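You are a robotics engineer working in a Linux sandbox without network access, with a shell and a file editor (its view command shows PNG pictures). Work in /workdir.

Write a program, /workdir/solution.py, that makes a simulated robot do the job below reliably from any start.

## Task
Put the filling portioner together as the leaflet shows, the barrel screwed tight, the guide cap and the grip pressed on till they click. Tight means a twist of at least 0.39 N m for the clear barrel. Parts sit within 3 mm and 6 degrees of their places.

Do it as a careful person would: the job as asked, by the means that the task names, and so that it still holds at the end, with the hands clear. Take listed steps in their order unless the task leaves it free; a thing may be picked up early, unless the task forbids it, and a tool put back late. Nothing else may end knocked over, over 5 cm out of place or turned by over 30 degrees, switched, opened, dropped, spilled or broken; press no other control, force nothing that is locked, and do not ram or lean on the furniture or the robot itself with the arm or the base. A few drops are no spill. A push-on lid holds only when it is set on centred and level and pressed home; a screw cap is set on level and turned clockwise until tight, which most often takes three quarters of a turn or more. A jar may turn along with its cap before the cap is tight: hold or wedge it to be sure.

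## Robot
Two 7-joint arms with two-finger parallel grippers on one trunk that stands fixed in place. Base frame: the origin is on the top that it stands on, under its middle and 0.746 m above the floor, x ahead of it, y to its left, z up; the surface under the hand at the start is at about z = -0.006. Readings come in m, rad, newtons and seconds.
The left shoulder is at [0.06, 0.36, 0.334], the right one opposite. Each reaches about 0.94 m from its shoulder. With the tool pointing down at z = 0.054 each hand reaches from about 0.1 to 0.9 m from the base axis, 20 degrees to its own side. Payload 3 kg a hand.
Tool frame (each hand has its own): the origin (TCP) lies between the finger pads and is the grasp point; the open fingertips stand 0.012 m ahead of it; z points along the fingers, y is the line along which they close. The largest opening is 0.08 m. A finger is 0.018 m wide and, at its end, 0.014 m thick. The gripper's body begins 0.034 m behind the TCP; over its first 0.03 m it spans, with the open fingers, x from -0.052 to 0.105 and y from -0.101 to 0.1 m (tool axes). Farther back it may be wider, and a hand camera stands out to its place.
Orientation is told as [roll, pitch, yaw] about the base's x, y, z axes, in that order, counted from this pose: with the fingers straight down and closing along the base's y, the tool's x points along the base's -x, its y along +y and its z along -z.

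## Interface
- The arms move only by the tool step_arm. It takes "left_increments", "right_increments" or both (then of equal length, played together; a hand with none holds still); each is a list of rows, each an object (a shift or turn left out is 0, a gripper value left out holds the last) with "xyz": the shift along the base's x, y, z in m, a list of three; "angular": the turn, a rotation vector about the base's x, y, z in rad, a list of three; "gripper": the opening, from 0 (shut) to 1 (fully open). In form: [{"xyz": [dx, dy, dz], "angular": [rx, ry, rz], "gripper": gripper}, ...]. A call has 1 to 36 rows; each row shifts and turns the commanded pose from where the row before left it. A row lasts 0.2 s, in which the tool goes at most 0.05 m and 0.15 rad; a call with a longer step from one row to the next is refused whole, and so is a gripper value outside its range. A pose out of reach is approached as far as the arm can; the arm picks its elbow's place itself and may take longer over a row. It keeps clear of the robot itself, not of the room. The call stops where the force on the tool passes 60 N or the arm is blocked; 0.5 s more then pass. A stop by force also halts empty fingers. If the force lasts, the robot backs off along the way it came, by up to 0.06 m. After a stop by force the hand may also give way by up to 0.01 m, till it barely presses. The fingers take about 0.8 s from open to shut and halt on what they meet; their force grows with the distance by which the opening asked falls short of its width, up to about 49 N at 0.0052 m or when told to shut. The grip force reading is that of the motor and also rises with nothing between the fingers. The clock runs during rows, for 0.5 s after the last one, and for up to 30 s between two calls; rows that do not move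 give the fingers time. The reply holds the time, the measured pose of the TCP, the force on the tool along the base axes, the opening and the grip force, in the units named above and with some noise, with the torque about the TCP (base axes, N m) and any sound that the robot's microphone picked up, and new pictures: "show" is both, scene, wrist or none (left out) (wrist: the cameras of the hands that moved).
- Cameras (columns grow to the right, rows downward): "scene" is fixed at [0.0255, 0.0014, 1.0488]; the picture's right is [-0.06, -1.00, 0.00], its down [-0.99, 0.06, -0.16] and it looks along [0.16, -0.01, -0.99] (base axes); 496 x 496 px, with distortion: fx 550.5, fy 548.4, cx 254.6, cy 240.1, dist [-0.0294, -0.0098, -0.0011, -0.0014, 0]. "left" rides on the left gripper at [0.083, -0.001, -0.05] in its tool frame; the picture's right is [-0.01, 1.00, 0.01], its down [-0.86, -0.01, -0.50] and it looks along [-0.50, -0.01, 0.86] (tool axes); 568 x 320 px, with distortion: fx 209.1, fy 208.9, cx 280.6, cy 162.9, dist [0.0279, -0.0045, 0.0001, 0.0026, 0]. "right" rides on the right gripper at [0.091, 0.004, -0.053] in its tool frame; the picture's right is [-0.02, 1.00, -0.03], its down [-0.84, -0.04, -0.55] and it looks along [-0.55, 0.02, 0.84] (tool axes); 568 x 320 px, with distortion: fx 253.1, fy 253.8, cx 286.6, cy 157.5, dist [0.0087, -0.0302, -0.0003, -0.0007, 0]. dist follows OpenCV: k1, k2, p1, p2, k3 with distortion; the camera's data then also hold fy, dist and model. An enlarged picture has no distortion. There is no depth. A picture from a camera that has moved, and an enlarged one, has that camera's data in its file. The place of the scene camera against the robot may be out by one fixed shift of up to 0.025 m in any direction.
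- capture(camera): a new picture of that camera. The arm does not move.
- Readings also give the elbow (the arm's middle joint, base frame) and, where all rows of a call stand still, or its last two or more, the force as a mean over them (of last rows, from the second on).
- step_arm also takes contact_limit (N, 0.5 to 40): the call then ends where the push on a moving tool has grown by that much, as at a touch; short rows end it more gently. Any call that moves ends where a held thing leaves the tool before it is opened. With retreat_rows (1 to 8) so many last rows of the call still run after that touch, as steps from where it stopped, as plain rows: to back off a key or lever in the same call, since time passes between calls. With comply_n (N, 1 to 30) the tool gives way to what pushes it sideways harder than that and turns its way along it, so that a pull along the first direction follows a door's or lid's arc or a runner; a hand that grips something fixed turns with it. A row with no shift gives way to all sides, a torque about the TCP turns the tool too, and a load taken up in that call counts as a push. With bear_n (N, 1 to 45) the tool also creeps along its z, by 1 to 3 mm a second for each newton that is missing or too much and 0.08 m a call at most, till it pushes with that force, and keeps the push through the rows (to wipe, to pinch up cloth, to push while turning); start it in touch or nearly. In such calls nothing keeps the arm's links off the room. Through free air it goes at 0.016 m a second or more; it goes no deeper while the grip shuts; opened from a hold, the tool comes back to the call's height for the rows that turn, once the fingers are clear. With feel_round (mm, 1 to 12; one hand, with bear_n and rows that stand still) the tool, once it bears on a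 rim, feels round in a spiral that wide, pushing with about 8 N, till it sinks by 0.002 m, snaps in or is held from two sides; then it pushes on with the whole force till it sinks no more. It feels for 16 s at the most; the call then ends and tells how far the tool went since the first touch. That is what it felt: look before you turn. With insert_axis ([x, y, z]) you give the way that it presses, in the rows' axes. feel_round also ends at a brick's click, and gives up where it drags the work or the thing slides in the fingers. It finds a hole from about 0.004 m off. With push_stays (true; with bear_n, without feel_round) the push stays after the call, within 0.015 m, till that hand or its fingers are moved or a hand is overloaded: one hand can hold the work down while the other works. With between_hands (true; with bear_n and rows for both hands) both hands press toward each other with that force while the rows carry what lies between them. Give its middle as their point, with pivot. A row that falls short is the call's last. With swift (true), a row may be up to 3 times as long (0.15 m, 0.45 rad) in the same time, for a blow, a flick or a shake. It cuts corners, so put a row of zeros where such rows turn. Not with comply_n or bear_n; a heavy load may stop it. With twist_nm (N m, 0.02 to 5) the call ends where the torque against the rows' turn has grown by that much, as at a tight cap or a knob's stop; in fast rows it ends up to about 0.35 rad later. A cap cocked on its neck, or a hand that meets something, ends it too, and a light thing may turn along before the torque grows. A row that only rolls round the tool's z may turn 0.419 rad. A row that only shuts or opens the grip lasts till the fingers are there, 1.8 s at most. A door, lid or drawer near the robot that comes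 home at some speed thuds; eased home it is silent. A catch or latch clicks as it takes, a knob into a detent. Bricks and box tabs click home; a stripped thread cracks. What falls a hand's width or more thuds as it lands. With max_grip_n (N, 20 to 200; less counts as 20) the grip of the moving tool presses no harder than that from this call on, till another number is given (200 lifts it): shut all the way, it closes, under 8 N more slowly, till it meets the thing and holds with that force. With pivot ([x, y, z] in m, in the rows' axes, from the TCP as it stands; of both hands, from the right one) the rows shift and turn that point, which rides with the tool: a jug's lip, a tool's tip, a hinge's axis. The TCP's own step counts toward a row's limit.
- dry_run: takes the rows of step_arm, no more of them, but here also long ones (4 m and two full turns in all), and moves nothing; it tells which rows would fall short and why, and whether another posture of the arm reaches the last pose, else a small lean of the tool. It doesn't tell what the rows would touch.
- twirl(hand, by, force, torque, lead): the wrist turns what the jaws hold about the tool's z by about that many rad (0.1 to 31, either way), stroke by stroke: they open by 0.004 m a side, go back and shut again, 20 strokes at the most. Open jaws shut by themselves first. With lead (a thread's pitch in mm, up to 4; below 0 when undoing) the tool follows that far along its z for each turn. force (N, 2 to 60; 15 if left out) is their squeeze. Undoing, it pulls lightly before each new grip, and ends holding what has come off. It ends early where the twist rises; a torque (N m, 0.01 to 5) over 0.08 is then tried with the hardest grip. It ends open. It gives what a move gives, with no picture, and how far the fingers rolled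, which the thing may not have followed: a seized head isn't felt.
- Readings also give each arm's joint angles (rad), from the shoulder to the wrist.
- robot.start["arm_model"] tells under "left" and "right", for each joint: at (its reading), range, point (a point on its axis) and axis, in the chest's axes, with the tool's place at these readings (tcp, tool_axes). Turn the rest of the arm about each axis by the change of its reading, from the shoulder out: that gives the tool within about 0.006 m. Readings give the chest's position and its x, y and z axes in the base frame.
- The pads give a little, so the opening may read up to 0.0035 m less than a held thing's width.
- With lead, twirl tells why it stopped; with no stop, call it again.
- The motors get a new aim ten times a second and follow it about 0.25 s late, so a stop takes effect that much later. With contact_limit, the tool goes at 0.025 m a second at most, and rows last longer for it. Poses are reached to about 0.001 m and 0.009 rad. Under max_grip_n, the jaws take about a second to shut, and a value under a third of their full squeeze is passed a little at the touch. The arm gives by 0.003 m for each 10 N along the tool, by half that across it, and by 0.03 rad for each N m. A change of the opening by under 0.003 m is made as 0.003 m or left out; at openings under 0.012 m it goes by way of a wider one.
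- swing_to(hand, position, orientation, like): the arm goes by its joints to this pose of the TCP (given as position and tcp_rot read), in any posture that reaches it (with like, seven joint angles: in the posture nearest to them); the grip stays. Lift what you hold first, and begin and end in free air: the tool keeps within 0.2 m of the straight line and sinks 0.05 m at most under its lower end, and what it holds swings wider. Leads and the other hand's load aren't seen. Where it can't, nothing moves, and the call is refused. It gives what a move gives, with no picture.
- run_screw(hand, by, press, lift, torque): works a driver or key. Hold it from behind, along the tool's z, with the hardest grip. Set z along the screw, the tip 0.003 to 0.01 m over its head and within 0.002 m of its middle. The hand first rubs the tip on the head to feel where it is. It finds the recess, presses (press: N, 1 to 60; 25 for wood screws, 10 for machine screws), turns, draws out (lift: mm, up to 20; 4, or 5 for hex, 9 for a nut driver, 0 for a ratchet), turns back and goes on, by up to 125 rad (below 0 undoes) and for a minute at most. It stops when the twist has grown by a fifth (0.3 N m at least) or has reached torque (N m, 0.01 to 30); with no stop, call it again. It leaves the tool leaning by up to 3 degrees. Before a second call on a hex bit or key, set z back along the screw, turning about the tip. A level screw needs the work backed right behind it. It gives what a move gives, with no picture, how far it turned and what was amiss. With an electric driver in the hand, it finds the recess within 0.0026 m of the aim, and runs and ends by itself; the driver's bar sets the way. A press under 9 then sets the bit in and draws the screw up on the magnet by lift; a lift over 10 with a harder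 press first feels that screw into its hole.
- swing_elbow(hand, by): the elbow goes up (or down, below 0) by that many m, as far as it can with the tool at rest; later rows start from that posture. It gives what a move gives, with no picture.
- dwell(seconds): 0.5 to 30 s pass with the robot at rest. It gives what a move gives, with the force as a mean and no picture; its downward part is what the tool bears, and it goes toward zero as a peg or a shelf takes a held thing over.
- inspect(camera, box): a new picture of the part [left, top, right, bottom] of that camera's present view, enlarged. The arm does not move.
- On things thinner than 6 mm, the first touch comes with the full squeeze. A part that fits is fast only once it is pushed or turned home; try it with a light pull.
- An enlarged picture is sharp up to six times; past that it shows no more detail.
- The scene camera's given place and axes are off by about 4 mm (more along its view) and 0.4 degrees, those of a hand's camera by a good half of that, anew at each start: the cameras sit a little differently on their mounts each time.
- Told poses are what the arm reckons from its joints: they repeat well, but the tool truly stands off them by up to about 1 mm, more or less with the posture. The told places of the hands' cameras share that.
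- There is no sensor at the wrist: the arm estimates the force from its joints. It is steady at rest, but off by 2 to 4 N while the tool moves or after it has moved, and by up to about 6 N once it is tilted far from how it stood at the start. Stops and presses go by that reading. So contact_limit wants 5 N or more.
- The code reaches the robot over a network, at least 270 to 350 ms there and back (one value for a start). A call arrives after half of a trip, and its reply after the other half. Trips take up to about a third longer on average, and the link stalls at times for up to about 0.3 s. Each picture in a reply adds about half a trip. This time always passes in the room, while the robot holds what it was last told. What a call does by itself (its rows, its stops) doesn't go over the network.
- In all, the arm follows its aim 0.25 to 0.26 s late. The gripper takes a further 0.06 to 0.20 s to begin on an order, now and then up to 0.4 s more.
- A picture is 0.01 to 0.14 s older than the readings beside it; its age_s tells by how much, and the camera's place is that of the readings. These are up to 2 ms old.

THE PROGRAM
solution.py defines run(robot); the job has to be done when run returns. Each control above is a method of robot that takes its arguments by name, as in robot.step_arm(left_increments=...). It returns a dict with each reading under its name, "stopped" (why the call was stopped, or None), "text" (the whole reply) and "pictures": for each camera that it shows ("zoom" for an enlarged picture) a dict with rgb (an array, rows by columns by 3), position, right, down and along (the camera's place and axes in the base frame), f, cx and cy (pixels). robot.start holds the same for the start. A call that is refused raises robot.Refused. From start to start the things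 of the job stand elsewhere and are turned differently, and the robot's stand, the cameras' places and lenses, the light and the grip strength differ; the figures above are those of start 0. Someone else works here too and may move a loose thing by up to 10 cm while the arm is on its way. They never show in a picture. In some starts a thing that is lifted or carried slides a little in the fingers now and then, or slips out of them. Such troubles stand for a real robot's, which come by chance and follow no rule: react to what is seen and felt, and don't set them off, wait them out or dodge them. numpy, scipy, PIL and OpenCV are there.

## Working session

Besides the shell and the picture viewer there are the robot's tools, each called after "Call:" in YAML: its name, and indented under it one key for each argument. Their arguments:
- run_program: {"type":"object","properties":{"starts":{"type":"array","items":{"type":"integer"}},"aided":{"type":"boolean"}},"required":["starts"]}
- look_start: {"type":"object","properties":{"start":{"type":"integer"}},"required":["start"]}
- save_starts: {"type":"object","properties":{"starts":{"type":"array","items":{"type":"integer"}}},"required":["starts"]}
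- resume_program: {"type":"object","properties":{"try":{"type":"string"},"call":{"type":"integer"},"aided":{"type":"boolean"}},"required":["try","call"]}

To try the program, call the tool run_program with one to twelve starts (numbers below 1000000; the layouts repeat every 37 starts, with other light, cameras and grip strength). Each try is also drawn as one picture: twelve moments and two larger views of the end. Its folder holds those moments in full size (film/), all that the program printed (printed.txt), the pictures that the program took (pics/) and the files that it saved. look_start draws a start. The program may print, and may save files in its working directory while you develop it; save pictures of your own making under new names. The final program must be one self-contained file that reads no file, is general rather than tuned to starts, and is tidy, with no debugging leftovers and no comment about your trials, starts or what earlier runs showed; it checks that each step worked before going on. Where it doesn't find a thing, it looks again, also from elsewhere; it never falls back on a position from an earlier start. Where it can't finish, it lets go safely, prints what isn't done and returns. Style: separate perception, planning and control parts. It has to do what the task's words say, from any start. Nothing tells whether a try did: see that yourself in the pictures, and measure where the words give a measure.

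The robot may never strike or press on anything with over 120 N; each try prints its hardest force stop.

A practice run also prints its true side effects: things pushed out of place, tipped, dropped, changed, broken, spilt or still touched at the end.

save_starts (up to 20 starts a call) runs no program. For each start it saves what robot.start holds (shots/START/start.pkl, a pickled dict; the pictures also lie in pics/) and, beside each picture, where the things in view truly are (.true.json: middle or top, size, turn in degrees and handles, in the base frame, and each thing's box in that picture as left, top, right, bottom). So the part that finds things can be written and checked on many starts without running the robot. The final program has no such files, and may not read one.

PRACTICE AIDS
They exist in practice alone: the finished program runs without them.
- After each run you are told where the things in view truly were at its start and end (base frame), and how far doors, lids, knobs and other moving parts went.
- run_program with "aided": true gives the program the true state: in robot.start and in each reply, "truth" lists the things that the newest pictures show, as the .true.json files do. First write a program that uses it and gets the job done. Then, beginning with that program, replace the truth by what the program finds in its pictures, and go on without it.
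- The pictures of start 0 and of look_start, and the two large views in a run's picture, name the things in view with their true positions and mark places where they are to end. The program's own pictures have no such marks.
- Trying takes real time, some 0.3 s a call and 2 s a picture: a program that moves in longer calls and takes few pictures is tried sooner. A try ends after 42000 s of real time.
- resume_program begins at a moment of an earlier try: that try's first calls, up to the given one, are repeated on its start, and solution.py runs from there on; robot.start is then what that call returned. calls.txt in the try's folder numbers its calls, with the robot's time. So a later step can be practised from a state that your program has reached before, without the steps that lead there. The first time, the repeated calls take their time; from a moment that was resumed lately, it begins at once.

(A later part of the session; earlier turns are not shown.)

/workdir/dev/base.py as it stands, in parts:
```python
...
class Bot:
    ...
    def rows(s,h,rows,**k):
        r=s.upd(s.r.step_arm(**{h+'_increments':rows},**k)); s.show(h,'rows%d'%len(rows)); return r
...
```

Call:
run_program:
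  starts: [2012,2013,2014,2015,2016,2017,2018,2019,2020,2021,2022,2023]

```text
start 2012: the program ran to its end; ended at 1029 s after 534 calls; force stops 0; side effects: none; picture: runs/063_start2012/film.png
truly, at the start (base frame, m): portioner stand middle [0.311, 0.036, 0.041], turned -111.0 degrees; steel nozzle middle [0.296, -0.223, 0.018], turned 166.0 degrees; red valve middle [0.377, -0.117, 0.008], turned -159.0 degrees; white seal ring middle [0.181, 0.171, 0.004], turned -129.0 degrees; piston middle [0.469, 0.071, 0.053], turned -23.0 degrees; blue piston ring middle [0.123, 0.107, 0.004], turned -54.0 degrees; brass portion sleeve middle [0.463, 0.173, 0.008], turned -50.0 degrees; clear barrel middle [0.376, 0.456, 0.027], turned 168.0 degrees; black guide cap middle [0.422, -0.219, 0.007], turned 34.0 degrees; red piston grip middle [0.413, 0.27, 0.015], turned 105.0 degrees; portioner leaflet middle [0.594, 0.082, 0.123], turned -90.0 degrees; small bamboo basket middle [0.365, -0.421, 0.024], turned -90.0 degrees; small bamboo basket middle [0.544, -0.605, 0.024], turned -87.0 degrees; drying block middle [0.285, 0.349, 0.031], turned -106.0 degrees
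truly, at the end (base frame, m): portioner stand middle [0.312, 0.036, 0.041], turned -111.0 degrees; steel nozzle middle [0.303, 0.04, 0.073], turned 8.0 degrees; red valve middle [0.303, 0.04, 0.092], turned -159.0 degrees; white seal ring middle [0.304, 0.04, 0.097], turned 98.0 degrees; piston middle [0.303, 0.04, 0.159], turned -70.0 degrees; blue piston ring middle [0.302, 0.04, 0.118], turned -39.0 degrees; brass portion sleeve middle [0.303, 0.04, 0.19], turned 85.0 degrees; clear barrel middle [0.302, 0.04, 0.123], turned 148.0 degrees; black guide cap middle [0.302, 0.04, 0.173], turned 37.0 degrees; red piston grip middle [0.303, 0.04, 0.217], turned 173.0 degrees

start 2013: the program ran to its end; ended at 682 s after 345 calls; force stops 0; side effects: none; picture: runs/063_start2013/film.png
truly, at the start (base frame, m): portioner stand middle [0.338, -0.121, 0.041], turned 59.0 degrees; steel nozzle middle [0.439, -0.445, 0.018], turned -159.0 degrees; red valve middle [0.213, -0.229, 0.007], turned 7.0 degrees; white seal ring middle [0.466, 0.05, 0.003], turned -82.0 degrees; piston middle [0.166, -0.13, 0.052], turned 149.0 degrees; blue piston ring middle [0.295, -0.287, 0.003], turned -105.0 degrees; brass portion sleeve middle [0.245, -0.059, 0.007], turned -34.0 degrees; clear barrel middle [0.44, 0.218, 0.027], turned -84.0 degrees; black guide cap middle [0.313, -0.354, 0.006], turned -83.0 degrees; portioner leaflet middle [0.62, -0.112, 0.139], turned -93.0 degrees; small bamboo basket middle [0.324, -0.678, 0.025], turned -69.0 degrees; drying block middle [0.331, 0.113, 0.015], turned -114.0 degrees
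truly, at the end (base frame, m): portioner stand middle [0.339, -0.121, 0.041], turned 58.0 degrees; white seal ring middle [0.347, -0.126, 0.096], turned -158.0 degrees; piston middle [0.348, -0.126, 0.159], turned -75.0 degrees; blue piston ring middle [0.347, -0.126, 0.118], turned -119.0 degrees; brass portion sleeve middle [0.347, -0.126, 0.19], turned -34.0 degrees; clear barrel middle [0.347, -0.126, 0.122], turned 29.0 degrees; black guide cap middle [0.347, -0.126, 0.173], turned -132.0 degrees; red piston grip middle [0.348, -0.126, 0.216], turned 52.0 degrees

start 2014: the program ran to its end; ended at 931 s after 480 calls; force stops 0; side effects: none; picture: runs/063_start2014/film.png
truly, at the start (base frame, m): portioner stand middle [0.289, -0.16, 0.035], turned 8.0 degrees; steel nozzle middle [0.081, 0.149, 0.013], turned 49.0 degrees; red valve middle [0.298, -0.344, 0.003], turned 32.0 degrees; white seal ring middle [0.355, 0.397, -0.001], turned 89.0 degrees; blue piston ring middle [0.441, -0.389, -0.002], turned 96.0 degrees; brass portion sleeve middle [0.335, 0.118, 0.003], turned 29.0 degrees; clear barrel middle [0.275, 0.037, 0.021], turned 173.0 degrees; black guide cap middle [0.401, -0.258, 0.002], turned -143.0 degrees; red piston grip middle [0.211, -0.318, 0.009], turned -91.0 degrees; portioner leaflet middle [0.512, 0.038, 0.124], turned -102.0 degrees; small bamboo basket middle [0.319, -0.543, 0.018], turned -19.0 degrees; small bamboo basket middle [0.528, -0.713, 0.018], turned -72.0 degrees; drying block middle [0.304, 0.23, 0.01], turned -44.0 degrees; small bamboo basket middle [0.279, -0.765, 0.018], turned -125.0 degrees
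truly, at the end (base frame, m): portioner stand middle [0.288, -0.159, 0.035], turned 4.0 degrees; piston middle [0.289, -0.169, 0.148], turned -127.0 degrees; blue piston ring middle [0.289, -0.169, 0.109], turned 144.0 degrees; brass portion sleeve middle [0.288, -0.169, 0.178], turned -13.0 degrees; clear barrel middle [0.289, -0.169, 0.113], turned 121.0 degrees; black guide cap middle [0.289, -0.169, 0.162], turned -148.0 degrees; red piston grip middle [0.289, -0.169, 0.204], turned 35.0 degrees

start 2015: the program ran to its end; ended at 1239 s after 589 calls; force stops 0; side effects: none; picture: runs/063_start2015/film.png
truly, at the start (base frame, m): portioner stand middle [0.282, -0.084, 0.041], turned 161.0 degrees; steel nozzle middle [0.308, 0.21, 0.018], turned 34.0 degrees; white seal ring middle [0.403, 0.537, 0.003], turned -143.0 degrees; piston middle [0.393, -0.083, 0.053], turned -47.0 degrees; blue piston ring middle [0.055, -0.242, 0.003], turned -152.0 degrees; brass portion sleeve middle [0.352, 0.305, 0.007], turned 59.0 degrees; clear barrel middle [0.066, 0.163, 0.027], turned 164.0 degrees; black guide cap middle [0.192, 0.087, 0.006], turned -83.0 degrees; red piston grip middle [0.336, -0.313, 0.015], turned -141.0 degrees; portioner leaflet middle [0.577, 0.083, 0.135], turned -89.0 degrees
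truly, at the end (base frame, m): portioner stand middle [0.282, -0.082, 0.041], turned 160.0 degrees; blue piston ring middle [0.286, -0.073, 0.122], turned 61.0 degrees; brass portion sleeve middle [0.285, -0.072, 0.196], turned -91.0 degrees; clear barrel middle [0.285, -0.072, 0.126], turned 57.0 degrees; black guide cap middle [0.285, -0.073, 0.179], turned -83.0 degrees; red piston grip middle [0.286, -0.072, 0.223], turned -84.0 degrees

start 2016: the program ran to its end; ended at 843 s after 430 calls; force stops 0; side effects: none; picture: runs/063_start2016/film.png
truly, at the start (base frame, m): portioner stand middle [0.377, -0.074, 0.041], turned 176.0 degrees; steel nozzle middle [0.133, 0.208, 0.019], turned -4.0 degrees; red valve middle [0.261, 0.047, 0.008], turned 74.0 degrees; white seal ring middle [0.242, -0.099, 0.004], turned 126.0 degrees; piston middle [0.257, -0.009, 0.052], turned 59.0 degrees; blue piston ring middle [0.12, -0.127, 0.004], turned -29.0 degrees; brass portion sleeve middle [0.125, 0.084, 0.008], turned 52.0 degrees; clear barrel middle [0.395, 0.207, 0.027], turned 139.0 degrees; black guide cap middle [0.28, -0.292, 0.007], turned 2.0 degrees; red piston grip middle [0.217, -0.204, 0.015], turned -62.0 degrees; portioner leaflet middle [0.605, 0.022, 0.13], turned -87.0 degrees; small bamboo basket middle [0.282, -0.549, 0.023], turned -26.0 degrees; drying block middle [0.292, 0.199, 0.016], turned -90.0 degrees
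truly, at the end (base frame, m): portioner stand middle [0.375, -0.075, 0.041], turned 175.0 degrees; blue piston ring middle [0.376, -0.065, 0.117], turned -65.0 degrees; brass portion sleeve middle [0.376, -0.065, 0.188], turned 172.0 degrees; clear barrel middle [0.376, -0.066, 0.121], turned -135.0 degrees; black guide cap middle [0.376, -0.066, 0.171], turned 132.0 degrees; red piston grip middle [0.376, -0.065, 0.214], turned 151.0 degrees

start 2017: the program ran to its end; ended at 727 s after 368 calls; force stops 0; side effects: none; picture: runs/063_start2017/film.png
truly, at the start (base frame, m): portioner stand middle [0.156, -0.022, 0.038], turned -69.0 degrees; steel nozzle middle [0.156, 0.223, 0.016], turned -160.0 degrees; red valve middle [0.475, 0.332, 0.006], turned -28.0 degrees; white seal ring middle [0.004, 0.145, 0.002], turned -11.0 degrees; piston middle [0.245, -0.218, 0.049], turned 54.0 degrees; blue piston ring middle [0.57, -0.321, 0.002], turned -155.0 degrees; brass portion sleeve middle [0.329, 0.025, 0.006], turned -53.0 degrees; clear barrel middle [0.355, 0.229, 0.024], turned -89.0 degrees; black guide cap middle [0.387, -0.06, 0.005], turned 144.0 degrees; red piston grip middle [0.327, -0.169, 0.013], turned -165.0 degrees; portioner leaflet middle [0.586, -0.036, 0.126], turned -89.0 degrees; drying block middle [0.249, 0.24, 0.014], turned -87.0 degrees
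truly, at the end (base frame, m): portioner stand middle [0.156, -0.025, 0.038], turned -70.0 degrees; steel nozzle middle [0.148, -0.029, 0.068], turned -71.0 degrees; red valve middle [0.148, -0.029, 0.087], turned 121.0 degrees; white seal ring middle [0.148, -0.029, 0.092], turned -147.0 degrees; brass portion sleeve middle [0.147, -0.029, 0.183], turned -69.0 degrees; clear barrel middle [0.147, -0.029, 0.117], turned 65.0 degrees; black guide cap middle [0.147, -0.029, 0.166], turned -163.0 degrees; red piston grip middle [0.147, -0.029, 0.208], turned 168.0 degrees

start 2018: the program ran to its end; ended at 1014 s after 496 calls; force stops 0; side effects: none; picture: runs/063_start2018/film.png
truly, at the start (base frame, m): portioner stand middle [0.261, 0.034, 0.044], turned -88.0 degrees; steel nozzle middle [0.254, 0.432, 0.02], turned 34.0 degrees; red valve middle [0.407, -0.089, 0.009], turned -60.0 degrees; white seal ring middle [0.361, 0.615, 0.004], turned -68.0 degrees; piston middle [0.324, -0.074, 0.056], turned 13.0 degrees; blue piston ring middle [0.121, -0.008, 0.004], turned 16.0 degrees; brass portion sleeve middle [0.371, 0.177, 0.009], turned 148.0 degrees; clear barrel middle [0.375, 0.411, 0.029], turned 156.0 degrees; black guide cap middle [0.24, -0.232, 0.008], turned 0.0 degrees; red piston grip middle [0.427, 0.03, 0.016], turned -106.0 degrees; portioner leaflet middle [0.584, 0.111, 0.143], turned -87.0 degrees; small bamboo basket middle [0.505, -0.563, 0.025], turned -102.0 degrees; drying block middle [0.23, 0.278, 0.017], turned -79.0 degrees; small bamboo basket middle [0.296, -0.423, 0.025], turned -40.0 degrees
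truly, at the end (base frame, m): portioner stand middle [0.264, 0.038, 0.044], turned -93.0 degrees; piston middle [0.253, 0.039, 0.169], turned -1.0 degrees; blue piston ring middle [0.253, 0.038, 0.126], turned -72.0 degrees; brass portion sleeve middle [0.254, 0.038, 0.202], turned 74.0 degrees; clear barrel middle [0.253, 0.038, 0.131], turned -33.0 degrees; black guide cap middle [0.253, 0.038, 0.184], turned 44.0 degrees; red piston grip middle [0.253, 0.039, 0.23], turned -76.0 degrees

start 2019: the program ran to its end; ended at 790 s after 410 calls; force stops 0; side effects: none; picture: runs/063_start2019/film.png
truly, at the start (base frame, m): portioner stand middle [0.299, -0.087, 0.031], turned -115.0 degrees; steel nozzle middle [0.35, -0.213, 0.009], turned 79.0 degrees; red valve middle [0.399, 0.232, -0.001], turned 14.0 degrees; white seal ring middle [0.094, 0.069, -0.005], turned 130.0 degrees; piston middle [0.462, -0.11, 0.043], turned 74.0 degrees; blue piston ring middle [0.094, -0.101, -0.005], turned -24.0 degrees; brass portion sleeve middle [0.216, -0.289, -0.001], turned 146.0 degrees; clear barrel middle [0.32, 0.121, 0.018], turned -21.0 degrees; black guide cap middle [0.433, 0.133, -0.002], turned 8.0 degrees; red piston grip middle [0.482, 0.016, 0.006], turned -80.0 degrees; portioner leaflet middle [0.615, 0.033, 0.116], turned -91.0 degrees; drying block middle [0.327, 0.303, 0.022], turned -126.0 degrees; small bamboo basket middle [0.304, -0.491, 0.014], turned -4.0 degrees
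truly, at the end (base frame, m): portioner stand middle [0.299, -0.087, 0.031], turned -116.0 degrees; red valve middle [0.29, -0.083, 0.081], turned 165.0 degrees; white seal ring middle [0.29, -0.084, 0.086], turned 173.0 degrees; blue piston ring middle [0.29, -0.083, 0.106], turned -132.0 degrees; brass portion sleeve middle [0.291, -0.083, 0.176], turned -109.0 degrees; clear barrel middle [0.29, -0.083, 0.111], turned -64.0 degrees; black guide cap middle [0.29, -0.083, 0.16], turned 17.0 degrees; red piston grip middle [0.291, -0.083, 0.202], turned -155.0 degrees

start 2020: the program ran to its end; ended at 789 s after 436 calls; force stops 0; side effects: none; picture: runs/063_start2020/film.png
truly, at the start (base frame, m): portioner stand middle [0.319, -0.072, 0.034], turned -94.0 degrees; steel nozzle middle [0.344, 0.034, 0.012], turned 2.0 degrees; red valve middle [0.435, -0.116, 0.001], turned -75.0 degrees; white seal ring middle [0.19, -0.102, -0.003], turned -55.0 degrees; piston middle [0.318, -0.323, 0.046], turned 123.0 degrees; blue piston ring middle [0.22, -0.187, -0.004], turned -79.0 degrees; brass portion sleeve middle [0.091, 0.194, 0.001], turned -141.0 degrees; clear barrel middle [0.357, 0.227, 0.02], turned 116.0 degrees; black guide cap middle [0.409, -0.41, 0.0], turned 34.0 degrees; red piston grip middle [0.114, -0.157, 0.008], turned 158.0 degrees; portioner leaflet middle [0.587, 0.013, 0.122], turned -84.0 degrees; small bamboo basket middle [0.333, -0.61, 0.019], turned -21.0 degrees; drying block middle [0.268, 0.131, 0.009], turned -87.0 degrees; small bamboo basket middle [0.515, -0.791, 0.019], turned -33.0 degrees
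truly, at the end (base frame, m): portioner stand middle [0.318, -0.072, 0.034], turned -95.0 degrees; steel nozzle middle [0.308, -0.072, 0.066], turned 32.0 degrees; blue piston ring middle [0.308, -0.071, 0.113], turned 12.0 degrees; brass portion sleeve middle [0.308, -0.071, 0.186], turned -36.0 degrees; clear barrel middle [0.308, -0.072, 0.117], turned 101.0 degrees; black guide cap middle [0.308, -0.072, 0.168], turned 54.0 degrees; red piston grip middle [0.308, -0.071, 0.213], turned 68.0 degrees

start 2021: the program ran to its end; ended at 973 s after 483 calls; force stops 0; side effects: none; picture: runs/063_start2021/film.png
truly, at the start (base frame, m): portioner stand middle [0.25, -0.042, 0.036], turned 93.0 degrees; steel nozzle middle [0.337, -0.371, 0.012], turned -157.0 degrees; red valve middle [0.287, 0.07, 0.001], turned -39.0 degrees; white seal ring middle [0.264, 0.267, -0.003], turned 31.0 degrees; piston middle [0.046, -0.178, 0.048], turned -108.0 degrees; blue piston ring middle [0.429, -0.039, -0.004], turned 112.0 degrees; brass portion sleeve middle [0.35, -0.279, 0.001], turned 72.0 degrees; clear barrel middle [0.124, 0.184, 0.021], turned -3.0 degrees; black guide cap middle [0.255, -0.214, 0.0], turned -167.0 degrees; red piston grip middle [0.359, 0.091, 0.009], turned 65.0 degrees; portioner leaflet middle [0.57, -0.074, 0.125], turned -90.0 degrees; small bamboo basket middle [0.283, -0.617, 0.017], turned -86.0 degrees; small bamboo basket middle [0.462, -0.717, 0.017], turned -115.0 degrees; drying block middle [0.259, 0.139, 0.01], turned -134.0 degrees
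truly, at the end (base frame, m): portioner stand middle [0.249, -0.039, 0.036], turned 92.0 degrees; red valve middle [0.26, -0.039, 0.09], turned 86.0 degrees; white seal ring middle [0.26, -0.039, 0.095], turned 105.0 degrees; piston middle [0.259, -0.038, 0.161], turned 162.0 degrees; blue piston ring middle [0.259, -0.038, 0.12], turned 24.0 degrees; brass portion sleeve middle [0.259, -0.038, 0.193], turned 12.0 degrees; clear barrel middle [0.259, -0.038, 0.123], turned -167.0 degrees; black guide cap middle [0.259, -0.038, 0.176], turned -52.0 degrees; red piston grip middle [0.259, -0.038, 0.222], turned 1.0 degrees

start 2022: the program ran to its end; ended at 790 s after 419 calls; force stops 0; side effects: none; picture: runs/063_start2022/film.png
truly, at the start (base frame, m): portioner stand middle [0.39, 0.216, 0.039], turned 119.0 degrees; steel nozzle middle [0.248, 0.352, 0.017], turned -129.0 degrees; red valve middle [0.348, 0.477, 0.007], turned 177.0 degrees; white seal ring middle [0.447, 0.603, 0.003], turned -180.0 degrees; piston middle [0.379, 0.364, 0.05], turned -58.0 degrees; blue piston ring middle [0.001, -0.082, 0.003], turned 144.0 degrees; brass portion sleeve middle [0.207, 0.232, 0.007], turned -106.0 degrees; clear barrel middle [0.284, 0.652, 0.026], turned -168.0 degrees; black guide cap middle [0.274, -0.019, 0.006], turned 90.0 degrees; red piston grip middle [0.33, 0.085, 0.014], turned 91.0 degrees; drying block middle [0.27, 0.474, 0.015], turned -92.0 degrees; portioner leaflet middle [0.6, 0.251, 0.141], turned -92.0 degrees
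truly, at the end (base frame, m): portioner stand middle [0.392, 0.217, 0.039], turned 120.0 degrees; steel nozzle middle [0.401, 0.221, 0.069], turned 171.0 degrees; red valve middle [0.401, 0.221, 0.088], turned 163.0 degrees; piston middle [0.4, 0.222, 0.153], turned -64.0 degrees; blue piston ring middle [0.4, 0.222, 0.113], turned 138.0 degrees; brass portion sleeve middle [0.401, 0.222, 0.183], turned 179.0 degrees; clear barrel middle [0.4, 0.221, 0.118], turned -112.0 degrees; black guide cap middle [0.4, 0.221, 0.167], turned 98.0 degrees; red piston grip middle [0.4, 0.222, 0.209], turned 82.0 degrees

start 2023: the program ran to its end; ended at 873 s after 416 calls; force stops 0; side effects: none; picture: runs/063_start2023/film.png
truly, at the start (base frame, m): portioner stand middle [0.232, 0.039, 0.041], turned 88.0 degrees; steel nozzle middle [0.347, 0.284, 0.017], turned 149.0 degrees; red valve middle [0.454, 0.326, 0.006], turned 75.0 degrees; white seal ring middle [0.3, 0.467, 0.002], turned 176.0 degrees; piston middle [0.519, -0.232, 0.053], turned -3.0 degrees; blue piston ring middle [0.214, -0.312, 0.001], turned 14.0 degrees; brass portion sleeve middle [0.472, -0.006, 0.006], turned 104.0 degrees; clear barrel middle [0.423, 0.091, 0.026], turned 98.0 degrees; black guide cap middle [0.363, -0.052, 0.005], turned 175.0 degrees; red piston grip middle [0.276, -0.125, 0.013], turned 90.0 degrees; portioner leaflet middle [0.609, 0.115, 0.134], turned -85.0 degrees; drying block middle [0.254, 0.296, 0.015], turned -85.0 degrees
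truly, at the end (base frame, m): portioner stand middle [0.232, 0.039, 0.041], turned 88.0 degrees; steel nozzle middle [0.242, 0.039, 0.074], turned -137.0 degrees; red valve middle [0.241, 0.039, 0.095], turned 135.0 degrees; white seal ring middle [0.241, 0.039, 0.1], turned 70.0 degrees; brass portion sleeve middle [0.243, 0.039, 0.198], turned 152.0 degrees; clear barrel middle [0.243, 0.039, 0.127], turned -43.0 degrees; black guide cap middle [0.243, 0.039, 0.18], turned 62.0 degrees; red piston grip middle [0.242, 0.039, 0.226], turned -9.0 degrees
```

```bash
cd /workdir; cat > dev/t_pics.py <<'E'
# contact sheet of unaided runs: the seat-check pictures, one row for each try
import sys,glob
from PIL import Image,ImageDraw
runs=sorted(glob.glob('/workdir/runs/%s*'%sys.argv[1])); W=96; rows=[]
for r in runs:
    fs=sorted(glob.glob(r+'/pics/*_zoom.png'),key=lambda f:int(f.split('/')[-1].split('_')[0]))
    C=[l.split()[3] for l in open(r+'/calls.txt')]+['']; I=[k for k,c in enumerate(C) if c=='inspect']
    rows.append([f for k,f in zip(I,fs) if C[k-1]=='step_arm' and C[k-2]=='step_arm' and C[k+1] in('swing_to','')])
    print(r[-4:],'printed',repr(open(r+'/printed.txt').read()[:200]),'recoveries',[k+1 for k,c in enumerate(C) if c=='dwell' and C[k-1]!='dwell'])
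G=Image.new('RGB',(W*max(map(len,rows)),W*len(runs))); d=ImageDraw.Draw(G)
for j,(r,row) in enumerate(zip(runs,rows)):
    for k,f in enumerate(row):
        i=Image.open(f).convert('RGB'); m=min(i.size); i=i.crop(((i.width-m)//2,(i.height-m)//2,(i.width+m)//2,(i.height+m)//2)).resize((W,W),Image.LANCZOS); G.paste(i,(W*k,W*j))
    d.text((3,W*j+3),r[-4:],fill=(255,255,0))
G.save('/workdir/tmp/last.png')
E
python3 dev/t_pics.py 063
```

```text
2012 printed '' recoveries [52, 144, 252]
2013 printed '' recoveries []
2014 printed '' recoveries [139, 373]
2015 printed '' recoveries [235, 330, 478]
2016 printed '' recoveries [245]
2017 printed '' recoveries []
2018 printed '' recoveries [277, 333]
2019 printed '' recoveries []
2020 printed '' recoveries []
2021 printed '' recoveries [72]
2022 printed '' recoveries []
2023 printed '' recoveries [96]
```

View /workdir/tmp/last.png

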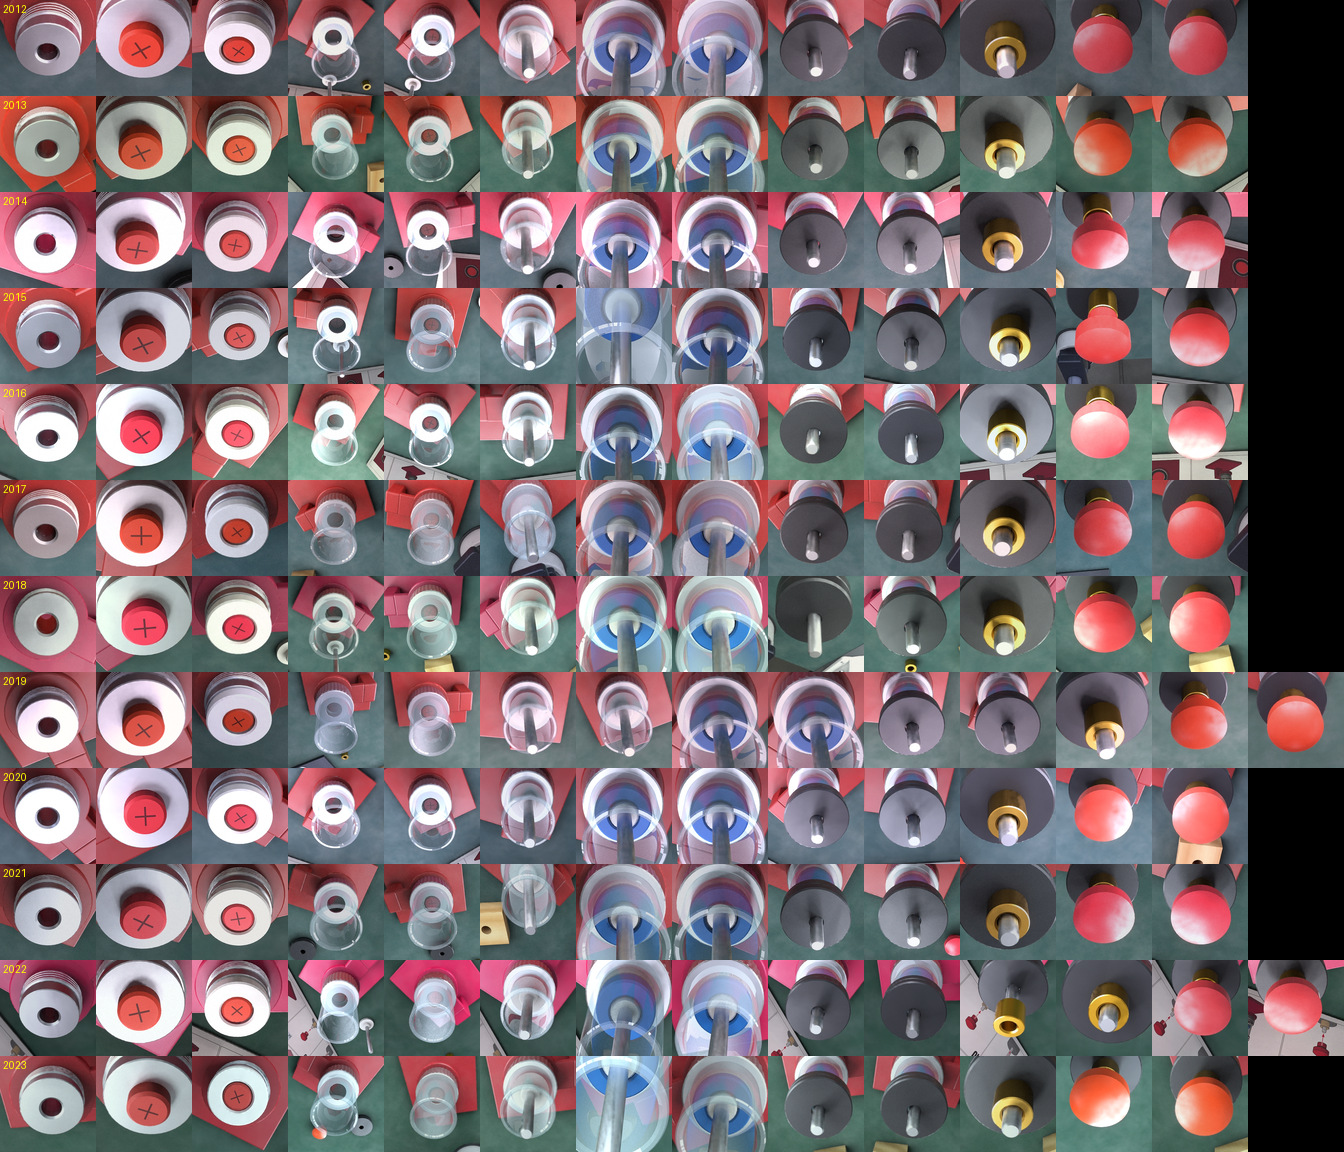

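Call:
run_program:
  starts: [2024,2025,2026,2027,2028,2029,2030,2031,2032,2033,2034,2035]

```text
start 2024: the program ran to its end; ended at 678 s after 356 calls; force stops 0; side effects: none; picture: runs/064_start2024/film.png
truly, at the start (base frame, m): portioner stand middle [0.236, -0.052, 0.042], turned -100.0 degrees; steel nozzle middle [0.155, -0.472, 0.018], turned 153.0 degrees; red valve middle [0.34, 0.227, 0.007], turned -152.0 degrees; white seal ring middle [0.331, 0.324, 0.002], turned 24.0 degrees; piston middle [0.363, -0.022, 0.054], turned 95.0 degrees; blue piston ring middle [0.436, -0.443, 0.002], turned 51.0 degrees; brass portion sleeve middle [0.221, -0.241, 0.007], turned -158.0 degrees; clear barrel middle [0.453, 0.236, 0.027], turned 8.0 degrees; black guide cap middle [0.358, -0.202, 0.006], turned -152.0 degrees; red piston grip middle [0.386, 0.15, 0.014], turned -69.0 degrees; portioner leaflet middle [0.589, -0.106, 0.138], turned -96.0 degrees; drying block middle [0.239, 0.145, 0.015], turned -53.0 degrees
truly, at the end (base frame, m): portioner stand middle [0.235, -0.052, 0.042], turned -101.0 degrees; red valve middle [0.225, -0.049, 0.096], turned 101.0 degrees; white seal ring middle [0.225, -0.049, 0.101], turned -11.0 degrees; piston middle [0.224, -0.05, 0.168], turned 19.0 degrees; brass portion sleeve middle [0.224, -0.05, 0.201], turned -60.0 degrees; clear barrel middle [0.225, -0.05, 0.129], turned -21.0 degrees; black guide cap middle [0.225, -0.05, 0.183], turned 123.0 degrees; red piston grip middle [0.224, -0.05, 0.229], turned -18.0 degrees

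start 2025: the program ran to its end; ended at 721 s after 381 calls; force stops 0; side effects: none; picture: runs/064_start2025/film.png
truly, at the start (base frame, m): portioner stand middle [0.198, -0.176, 0.032], turned 102.0 degrees; steel nozzle middle [0.121, 0.177, 0.01], turned -148.0 degrees; red valve middle [0.439, -0.152, 0.0], turned -108.0 degrees; white seal ring middle [0.533, 0.258, -0.004], turned 60.0 degrees; piston middle [0.14, 0.097, 0.043], turned -155.0 degrees; blue piston ring middle [0.08, 0.059, -0.005], turned 58.0 degrees; brass portion sleeve middle [0.319, -0.218, 0.0], turned -141.0 degrees; clear barrel middle [0.227, -0.022, 0.018], turned 148.0 degrees; black guide cap middle [0.385, -0.012, -0.001], turned -113.0 degrees; red piston grip middle [0.329, -0.155, 0.007], turned -109.0 degrees; portioner leaflet middle [0.579, -0.151, 0.126], turned -87.0 degrees; small bamboo basket middle [0.289, -0.641, 0.017], turned -7.0 degrees; small bamboo basket middle [0.461, -0.821, 0.017], turned -74.0 degrees; drying block middle [0.289, 0.168, 0.008], turned -60.0 degrees
truly, at the end (base frame, m): portioner stand middle [0.197, -0.175, 0.032], turned 103.0 degrees; steel nozzle middle [0.207, -0.174, 0.062], turned 76.0 degrees; white seal ring middle [0.207, -0.174, 0.086], turned -32.0 degrees; piston middle [0.207, -0.173, 0.146], turned -112.0 degrees; blue piston ring middle [0.207, -0.174, 0.107], turned 79.0 degrees; brass portion sleeve middle [0.208, -0.174, 0.177], turned -127.0 degrees; clear barrel middle [0.207, -0.173, 0.111], turned 9.0 degrees; black guide cap middle [0.207, -0.173, 0.16], turned 150.0 degrees; red piston grip middle [0.207, -0.173, 0.202], turned -120.0 degrees

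start 2026: the program ran to its end; ended at 873 s after 445 calls; force stops 1, the hardest at 67 N; side effects: none; picture: runs/064_start2026/film.png
truly, at the start (base frame, m): portioner stand middle [0.377, 0.249, 0.03], turned 147.0 degrees; steel nozzle middle [0.298, 0.433, 0.009], turned -61.0 degrees; red valve middle [0.24, 0.336, 0.0], turned -73.0 degrees; white seal ring middle [0.538, 0.581, -0.004], turned 24.0 degrees; piston middle [0.16, -0.043, 0.041], turned -135.0 degrees; blue piston ring middle [0.041, -0.155, -0.005], turned -48.0 degrees; brass portion sleeve middle [0.415, -0.057, 0.0], turned -32.0 degrees; clear barrel middle [0.395, 0.46, 0.017], turned -41.0 degrees; black guide cap middle [0.383, 0.1, -0.001], turned -67.0 degrees; red piston grip middle [0.15, 0.183, 0.006], turned -83.0 degrees; portioner leaflet middle [0.591, 0.276, 0.129], turned -83.0 degrees; drying block middle [0.236, 0.476, 0.007], turned -98.0 degrees
truly, at the end (base frame, m): portioner stand middle [0.378, 0.25, 0.03], turned 148.0 degrees; steel nozzle middle [0.382, 0.258, 0.06], turned -58.0 degrees; red valve middle [0.382, 0.258, 0.078], turned -131.0 degrees; white seal ring middle [0.381, 0.259, 0.082], turned -137.0 degrees; piston middle [0.382, 0.257, 0.141], turned -134.0 degrees; blue piston ring middle [0.382, 0.257, 0.102], turned 119.0 degrees; brass portion sleeve middle [0.382, 0.258, 0.169], turned -16.0 degrees; clear barrel middle [0.383, 0.258, 0.107], turned 45.0 degrees; black guide cap middle [0.383, 0.258, 0.154], turned -85.0 degrees; red piston grip middle [0.382, 0.257, 0.194], turned -157.0 degrees

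start 2027: the program ran to its end; ended at 1263 s after 632 calls; force stops 0; side effects: none; picture: runs/064_start2027/film.png
truly, at the start (base frame, m): portioner stand middle [0.201, 0.093, 0.037], turned -84.0 degrees; steel nozzle middle [0.221, 0.321, 0.014], turned -179.0 degrees; red valve middle [0.242, -0.098, 0.002], turned -116.0 degrees; white seal ring middle [0.401, -0.098, -0.002], turned -123.0 degrees; piston middle [0.357, -0.174, 0.05], turned -40.0 degrees; blue piston ring middle [0.545, -0.247, -0.002], turned -147.0 degrees; brass portion sleeve middle [0.419, 0.011, 0.002], turned -161.0 degrees; clear barrel middle [0.325, 0.231, 0.023], turned 80.0 degrees; black guide cap middle [0.357, -0.276, 0.001], turned 152.0 degrees; red piston grip middle [0.54, -0.118, 0.01], turned 156.0 degrees; portioner leaflet middle [0.613, 0.177, 0.12], turned -92.0 degrees; small bamboo basket middle [0.567, -0.585, 0.019], turned -63.0 degrees; small bamboo basket middle [0.317, -0.494, 0.019], turned -65.0 degrees
truly, at the end (base frame, m): portioner stand middle [0.202, 0.093, 0.037], turned -85.0 degrees; steel nozzle middle [0.191, 0.091, 0.071], turned -139.0 degrees; white seal ring middle [0.191, 0.09, 0.097], turned 44.0 degrees; blue piston ring middle [0.191, 0.092, 0.119], turned -74.0 degrees; brass portion sleeve middle [0.191, 0.092, 0.196], turned -71.0 degrees; clear barrel middle [0.191, 0.092, 0.124], turned 91.0 degrees; black guide cap middle [0.191, 0.092, 0.178], turned -166.0 degrees; red piston grip middle [0.191, 0.092, 0.224], turned -140.0 degrees

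start 2028: the program ran to its end; ended at 804 s after 402 calls; force stops 0; side effects: none; picture: runs/064_start2028/film.png
truly, at the start (base frame, m): portioner stand middle [0.305, -0.091, 0.035], turned -3.0 degrees; steel nozzle middle [0.287, 0.051, 0.011], turned -168.0 degrees; red valve middle [0.178, 0.126, 0.0], turned -21.0 degrees; white seal ring middle [0.164, 0.041, -0.004], turned -55.0 degrees; piston middle [0.11, -0.174, 0.047], turned -20.0 degrees; blue piston ring middle [0.221, -0.408, -0.004], turned -160.0 degrees; brass portion sleeve middle [0.405, -0.065, 0.0], turned -162.0 degrees; clear barrel middle [0.436, 0.153, 0.02], turned -33.0 degrees; black guide cap middle [0.449, -0.178, -0.001], turned -14.0 degrees; red piston grip middle [0.426, -0.396, 0.008], turned 133.0 degrees; portioner leaflet middle [0.603, -0.125, 0.123], turned -97.0 degrees
truly, at the end (base frame, m): portioner stand middle [0.304, -0.09, 0.035], turned -4.0 degrees; blue piston ring middle [0.303, -0.1, 0.116], turned 130.0 degrees; brass portion sleeve middle [0.303, -0.101, 0.191], turned -56.0 degrees; clear barrel middle [0.303, -0.1, 0.121], turned 39.0 degrees; black guide cap middle [0.303, -0.1, 0.173], turned -164.0 degrees; red piston grip middle [0.303, -0.1, 0.219], turned 178.0 degrees

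start 2029: the program ran to its end; ended at 957 s after 483 calls; force stops 0; side effects: none; picture: runs/064_start2029/film.png
truly, at the start (base frame, m): portioner stand middle [0.31, 0.113, 0.035], turned -3.0 degrees; steel nozzle middle [0.152, -0.182, 0.013], turned 110.0 degrees; red valve middle [0.355, 0.297, 0.003], turned 29.0 degrees; white seal ring middle [0.623, 0.543, -0.002], turned 148.0 degrees; piston middle [0.458, 0.127, 0.046], turned 179.0 degrees; blue piston ring middle [0.161, 0.131, -0.002], turned -118.0 degrees; brass portion sleeve middle [0.42, 0.288, 0.003], turned 176.0 degrees; clear barrel middle [0.408, 0.438, 0.021], turned 44.0 degrees; black guide cap middle [0.152, 0.005, 0.002], turned 30.0 degrees; red piston grip middle [0.249, 0.274, 0.009], turned 1.0 degrees; portioner leaflet middle [0.604, 0.185, 0.124], turned -91.0 degrees; drying block middle [0.277, 0.404, 0.01], turned -100.0 degrees
truly, at the end (base frame, m): portioner stand middle [0.309, 0.113, 0.035], turned -4.0 degrees; steel nozzle middle [0.309, 0.103, 0.066], turned 3.0 degrees; red valve middle [0.309, 0.103, 0.085], turned -47.0 degrees; white seal ring middle [0.309, 0.102, 0.09], turned 102.0 degrees; piston middle [0.308, 0.104, 0.151], turned -109.0 degrees; blue piston ring middle [0.308, 0.104, 0.11], turned -177.0 degrees; brass portion sleeve middle [0.308, 0.103, 0.181], turned -139.0 degrees; clear barrel middle [0.308, 0.103, 0.115], turned 110.0 degrees; black guide cap middle [0.308, 0.103, 0.164], turned 49.0 degrees; red piston grip middle [0.308, 0.104, 0.207], turned 130.0 degrees

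start 2030: the program ran to its end; ended at 1382 s after 551 calls; force stops 1, the hardest at 60 N; side effects: none; picture: runs/064_start2030/film.png
truly, at the start (base frame, m): portioner stand middle [0.183, 0.007, 0.034], turned -96.0 degrees; steel nozzle middle [0.317, 0.032, 0.011], turned 173.0 degrees; red valve middle [0.413, 0.137, 0.0], turned 121.0 degrees; white seal ring middle [0.174, 0.359, -0.004], turned -81.0 degrees; piston middle [0.156, -0.207, 0.045], turned 167.0 degrees; blue piston ring middle [0.072, -0.24, -0.005], turned -73.0 degrees; brass portion sleeve middle [0.367, 0.067, 0.0], turned -67.0 degrees; clear barrel middle [0.148, 0.195, 0.019], turned 125.0 degrees; black guide cap middle [0.309, -0.266, -0.001], turned -110.0 degrees; red piston grip middle [0.224, -0.267, 0.007], turned -159.0 degrees; portioner leaflet middle [0.59, 0.005, 0.119], turned -91.0 degrees; drying block middle [0.29, 0.2, 0.008], turned -103.0 degrees
truly, at the end (base frame, m): portioner stand middle [0.183, 0.007, 0.034], turned -96.0 degrees; piston middle [0.173, 0.008, 0.154], turned 76.0 degrees; blue piston ring middle [0.072, -0.24, -0.005], turned -73.0 degrees; brass portion sleeve middle [0.367, 0.067, 0.0], turned -67.0 degrees; clear barrel middle [0.173, 0.008, 0.117], turned -68.0 degrees; black guide cap middle [0.309, -0.266, -0.001], turned -110.0 degrees; red piston grip middle [0.224, -0.267, 0.007], turned -159.0 degrees; small bamboo basket middle [0.203, -0.544, 0.015], turned -43.0 degrees; drying block middle [0.29, 0.2, 0.008], turned -103.0 degrees
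Stopped: no free way for the left arm. Not fitted: blue piston ring, black guide cap, brass portion sleeve, red piston grip

start 2031: the program ran to its end; ended at 667 s after 342 calls; force stops 0; side effects: none; picture: runs/064_start2031/film.png
truly, at the start (base frame, m): portioner stand middle [0.346, -0.072, 0.041], turned -75.0 degrees; steel nozzle middle [0.376, -0.194, 0.019], turned 164.0 degrees; red valve middle [0.369, 0.035, 0.009], turned 132.0 degrees; white seal ring middle [0.503, 0.238, 0.005], turned -2.0 degrees; piston middle [0.231, -0.174, 0.053], turned -46.0 degrees; blue piston ring middle [0.248, -0.431, 0.004], turned 69.0 degrees; brass portion sleeve middle [0.445, -0.192, 0.009], turned 6.0 degrees; clear barrel middle [0.394, 0.184, 0.028], turned -132.0 degrees; black guide cap middle [0.433, -0.335, 0.008], turned -11.0 degrees; portioner leaflet middle [0.597, -0.062, 0.135], turned -95.0 degrees; drying block middle [0.283, 0.151, 0.017], turned -95.0 degrees; small bamboo basket middle [0.25, -0.668, 0.027], turned 10.0 degrees
truly, at the end (base frame, m): portioner stand middle [0.345, -0.074, 0.041], turned -75.0 degrees; red valve middle [0.335, -0.077, 0.092], turned 162.0 degrees; white seal ring middle [0.335, -0.076, 0.096], turned 133.0 degrees; piston middle [0.335, -0.076, 0.158], turned -76.0 degrees; blue piston ring middle [0.335, -0.077, 0.117], turned 113.0 degrees; brass portion sleeve middle [0.335, -0.077, 0.189], turned -145.0 degrees; clear barrel middle [0.335, -0.076, 0.122], turned -8.0 degrees; black guide cap middle [0.335, -0.076, 0.172], turned 30.0 degrees; red piston grip middle [0.335, -0.076, 0.215], turned 26.0 degrees

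start 2032: the program ran to its end; ended at 1162 s after 546 calls; force stops 0; side effects: none; picture: runs/064_start2032/film.png
truly, at the start (base frame, m): portioner stand middle [0.243, -0.081, 0.041], turned -83.0 degrees; steel nozzle middle [0.378, 0.008, 0.017], turned -43.0 degrees; red valve middle [0.367, -0.449, 0.006], turned 45.0 degrees; white seal ring middle [0.525, 0.14, 0.001], turned 104.0 degrees; piston middle [0.319, -0.233, 0.054], turned -138.0 degrees; blue piston ring middle [0.21, -0.298, 0.001], turned 171.0 degrees; brass portion sleeve middle [0.396, -0.07, 0.006], turned 56.0 degrees; clear barrel middle [0.294, 0.256, 0.026], turned 167.0 degrees; black guide cap middle [0.188, -0.219, 0.005], turned 176.0 degrees; red piston grip middle [0.333, -0.333, 0.013], turned 92.0 degrees; portioner leaflet middle [0.58, -0.187, 0.131], turned -95.0 degrees; drying block middle [0.304, 0.109, 0.071], turned 69.0 degrees; small bamboo basket middle [0.262, -0.701, 0.023], turned -78.0 degrees
truly, at the end (base frame, m): portioner stand middle [0.243, -0.081, 0.041], turned -83.0 degrees; white seal ring middle [0.233, -0.083, 0.101], turned 74.0 degrees; brass portion sleeve middle [0.233, -0.083, 0.202], turned -139.0 degrees; clear barrel middle [0.233, -0.083, 0.13], turned -100.0 degrees; black guide cap middle [0.233, -0.083, 0.184], turned 176.0 degrees; red piston grip middle [0.233, -0.083, 0.231], turned 110.0 degrees

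start 2033: the program ran to its end; ended at 960 s after 461 calls; force stops 1, the hardest at 60 N; side effects: none; picture: runs/064_start2033/film.png
truly, at the start (base frame, m): portioner stand middle [0.266, 0.069, 0.035], turned -137.0 degrees; steel nozzle middle [0.405, 0.275, 0.012], turned 63.0 degrees; red valve middle [0.238, -0.06, 0.001], turned 31.0 degrees; white seal ring middle [0.674, 0.365, -0.003], turned 102.0 degrees; piston middle [0.401, -0.071, 0.047], turned 169.0 degrees; blue piston ring middle [0.308, -0.122, -0.003], turned -100.0 degrees; clear barrel middle [0.531, 0.354, 0.021], turned -9.0 degrees; black guide cap middle [0.125, -0.119, 0.0], turned 85.0 degrees; red piston grip middle [0.111, -0.213, 0.009], turned -27.0 degrees; portioner leaflet middle [0.601, 0.061, 0.125], turned -97.0 degrees; small bamboo basket middle [0.406, -0.608, 0.016], turned -31.0 degrees; drying block middle [0.287, 0.296, 0.01], turned -100.0 degrees
truly, at the end (base frame, m): portioner stand middle [0.266, 0.069, 0.035], turned -138.0 degrees; white seal ring middle [0.259, 0.076, 0.092], turned -153.0 degrees; piston middle [0.259, 0.077, 0.156], turned -163.0 degrees; blue piston ring middle [0.259, 0.077, 0.115], turned -116.0 degrees; brass portion sleeve middle [0.259, 0.077, 0.187], turned -60.0 degrees; clear barrel middle [0.259, 0.077, 0.119], turned -152.0 degrees; black guide cap middle [0.259, 0.077, 0.17], turned 70.0 degrees; red piston grip middle [0.259, 0.077, 0.215], turned -138.0 degrees

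start 2034: the program ran to its end; ended at 791 s after 416 calls; force stops 0; side effects: none; picture: runs/064_start2034/film.png
truly, at the start (base frame, m): portioner stand middle [0.273, 0.117, 0.036], turned -83.0 degrees; steel nozzle middle [0.43, 0.42, 0.015], turned 114.0 degrees; red valve middle [0.386, 0.274, 0.005], turned 179.0 degrees; white seal ring middle [0.448, -0.026, 0.001], turned 157.0 degrees; piston middle [0.319, -0.226, 0.047], turned -153.0 degrees; blue piston ring middle [0.052, -0.093, 0.001], turned 16.0 degrees; brass portion sleeve middle [0.254, -0.321, 0.005], turned -161.0 degrees; clear barrel middle [0.349, -0.029, 0.023], turned 10.0 degrees; black guide cap middle [0.446, -0.169, 0.004], turned -96.0 degrees; red piston grip middle [0.15, -0.119, 0.011], turned 37.0 degrees; portioner leaflet middle [0.624, 0.058, 0.128], turned -97.0 degrees; drying block middle [0.315, 0.292, 0.012], turned -108.0 degrees; small bamboo basket middle [0.311, -0.457, 0.02], turned -61.0 degrees
truly, at the end (base frame, m): portioner stand middle [0.274, 0.116, 0.036], turned -84.0 degrees; steel nozzle middle [0.265, 0.115, 0.065], turned 53.0 degrees; red valve middle [0.265, 0.115, 0.084], turned -79.0 degrees; white seal ring middle [0.264, 0.116, 0.088], turned -86.0 degrees; piston middle [0.264, 0.115, 0.147], turned -125.0 degrees; blue piston ring middle [0.264, 0.115, 0.108], turned -65.0 degrees; brass portion sleeve middle [0.264, 0.115, 0.176], turned 78.0 degrees; clear barrel middle [0.264, 0.115, 0.113], turned -27.0 degrees; black guide cap middle [0.264, 0.115, 0.16], turned -18.0 degrees; red piston grip middle [0.264, 0.115, 0.201], turned 47.0 degrees

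start 2035: the program ran to its end; ended at 747 s after 379 calls; force stops 0; side effects: none; picture: runs/064_start2035/film.png
truly, at the start (base frame, m): portioner stand middle [0.351, -0.046, 0.034], turned -12.0 degrees; steel nozzle middle [0.237, -0.358, 0.013], turned -72.0 degrees; red valve middle [0.226, 0.075, 0.003], turned 90.0 degrees; white seal ring middle [0.433, 0.275, -0.001], turned -25.0 degrees; piston middle [0.12, 0.012, 0.045], turned -110.0 degrees; blue piston ring middle [0.12, -0.162, -0.002], turned -35.0 degrees; brass portion sleeve middle [0.18, -0.273, 0.003], turned 68.0 degrees; clear barrel middle [0.159, 0.137, 0.021], turned -98.0 degrees; black guide cap middle [0.302, -0.206, 0.002], turned -129.0 degrees; red piston grip middle [0.341, 0.344, 0.009], turned -40.0 degrees; portioner leaflet middle [0.583, 0.05, 0.13], turned -92.0 degrees; drying block middle [0.33, 0.179, 0.061], turned 59.0 degrees; small bamboo basket middle [0.46, -0.715, 0.019], turned -91.0 degrees; small bamboo basket middle [0.222, -0.546, 0.019], turned -66.0 degrees
truly, at the end (base frame, m): portioner stand middle [0.351, -0.046, 0.034], turned -12.0 degrees; red valve middle [0.349, -0.055, 0.082], turned -32.0 degrees; white seal ring middle [0.349, -0.056, 0.087], turned -84.0 degrees; piston middle [0.349, -0.055, 0.146], turned 98.0 degrees; blue piston ring middle [0.35, -0.055, 0.107], turned -109.0 degrees; brass portion sleeve middle [0.349, -0.055, 0.175], turned -47.0 degrees; clear barrel middle [0.349, -0.055, 0.111], turned 14.0 degrees; black guide cap middle [0.349, -0.055, 0.159], turned -138.0 degrees; red piston grip middle [0.349, -0.055, 0.201], turned -29.0 degrees
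```

Call:
run_program:
  starts: [2036]

```text
start 2036: the program ran to its end; ended at 741 s after 370 calls; force stops 0; side effects: none; picture: runs/065_start2036/film.png
truly, at the start (base frame, m): portioner stand middle [0.294, 0.098, 0.04], turned -83.0 degrees; steel nozzle middle [0.362, -0.207, 0.018], turned -153.0 degrees; red valve middle [0.383, -0.149, 0.008], turned -4.0 degrees; piston middle [0.441, 0.112, 0.051], turned 45.0 degrees; blue piston ring middle [0.198, -0.038, 0.004], turned -23.0 degrees; brass portion sleeve middle [0.318, -0.066, 0.008], turned -134.0 degrees; clear barrel middle [0.406, 0.244, 0.026], turned -32.0 degrees; black guide cap middle [0.464, -0.207, 0.007], turned -24.0 degrees; portioner leaflet middle [0.592, 0.097, 0.127], turned -85.0 degrees; small bamboo basket middle [0.499, -0.581, 0.025], turned -94.0 degrees
truly, at the end (base frame, m): portioner stand middle [0.294, 0.098, 0.04], turned -84.0 degrees; white seal ring middle [0.285, 0.097, 0.093], turned 105.0 degrees; piston middle [0.284, 0.097, 0.153], turned 40.0 degrees; blue piston ring middle [0.284, 0.097, 0.114], turned -48.0 degrees; brass portion sleeve middle [0.284, 0.098, 0.183], turned -150.0 degrees; clear barrel middle [0.285, 0.097, 0.118], turned 50.0 degrees; black guide cap middle [0.285, 0.097, 0.167], turned -24.0 degrees; red piston grip middle [0.284, 0.097, 0.209], turned 60.0 degrees
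```

```bash
cd /workdir; python3 dev/t_pics.py '06[45]'; awk '{printf "%s:%s:%s ",$1,int($2),substr($4,1,2)}' runs/064_start2030/calls.txt | cut -d' ' -f 440-560
```

```text
2024 printed '' recoveries []
2025 printed '' recoveries []
2026 printed '' recoveries [156]
2027 printed '' recoveries [52, 276]
2028 printed '' recoveries [138]
2029 printed '' recoveries [150, 217]
2030 printed 'Stopped: no free way for the left arm. Not fitted: blue piston ring, black guide cap, brass portion sleeve, red piston grip\n' recoveries [114, 261, 534, 537]
2031 printed '' recoveries []
2032 printed '' recoveries [77, 132]
2033 printed '' recoveries [99]
2034 printed '' recoveries []
2035 printed '' recoveries []
2036 printed '' recoveries []
440:931:st 441:933:st 442:934:st 443:936:st 444:937:st 445:939:st 446:940:st 447:942:st 448:943:st 449:945:st 450:946:st 451:948:st 452:950:st 453:954:st 454:956:st 455:958:st 456:959:st 457:967:st 458:968:st 459:969:st 460:974:st 461:976:st 462:977:st 463:987:st 464:988:st 465:990:st 466:994:st 467:996:st 468:998:st 469:1000:st 470:1002:st 471:1003:st 472:1004:st 473:1006:st 474:1007:st 475:1009:st 476:1010:st 477:1012:st 478:1013:st 479:1015:st 480:1016:st 481:1017:st 482:1019:st 483:1020:st 484:1022:st 485:1023:st 486:1025:st 487:1026:st 488:1028:st 489:1029:st 490:1032:st 491:1034:st 492:1035:st 493:1035:in 494:1040:sw 495:1042:sw 496:1045:sw 497:1046:st 498:1047:in 499:1048:st 500:1049:in 501:1051:st 502:1053:st 503:1055:st 504:1058:sw 505:1058:in 506:1059:in 507:1061:st 508:1061:in 509:1061:in 510:1063:st 511:1070:st 512:1072:st 513:1074:st 514:1074:in 515:1104:sw 516:1107:sw 517:1109:sw 518:1112:sw 519:1113:sw 520:1116:sw 521:1120:sw 522:1125:sw 523:1127:sw 524:1129:st 525:1130:sw 526:1132:sw 527:1135:sw 528:1137:st 529:1137:in 530:1139:st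 531:1139:in 532:1142:st 533:1143:st 534:1145:dw 535:1146:st 536:1147:st 537:1175:dw 538:1203:dw 539:1230:dw 540:1256:dw 541:1281:dw 542:1306:dw 543:1331:dw 544:1357:dw 545:1381:dw 
```

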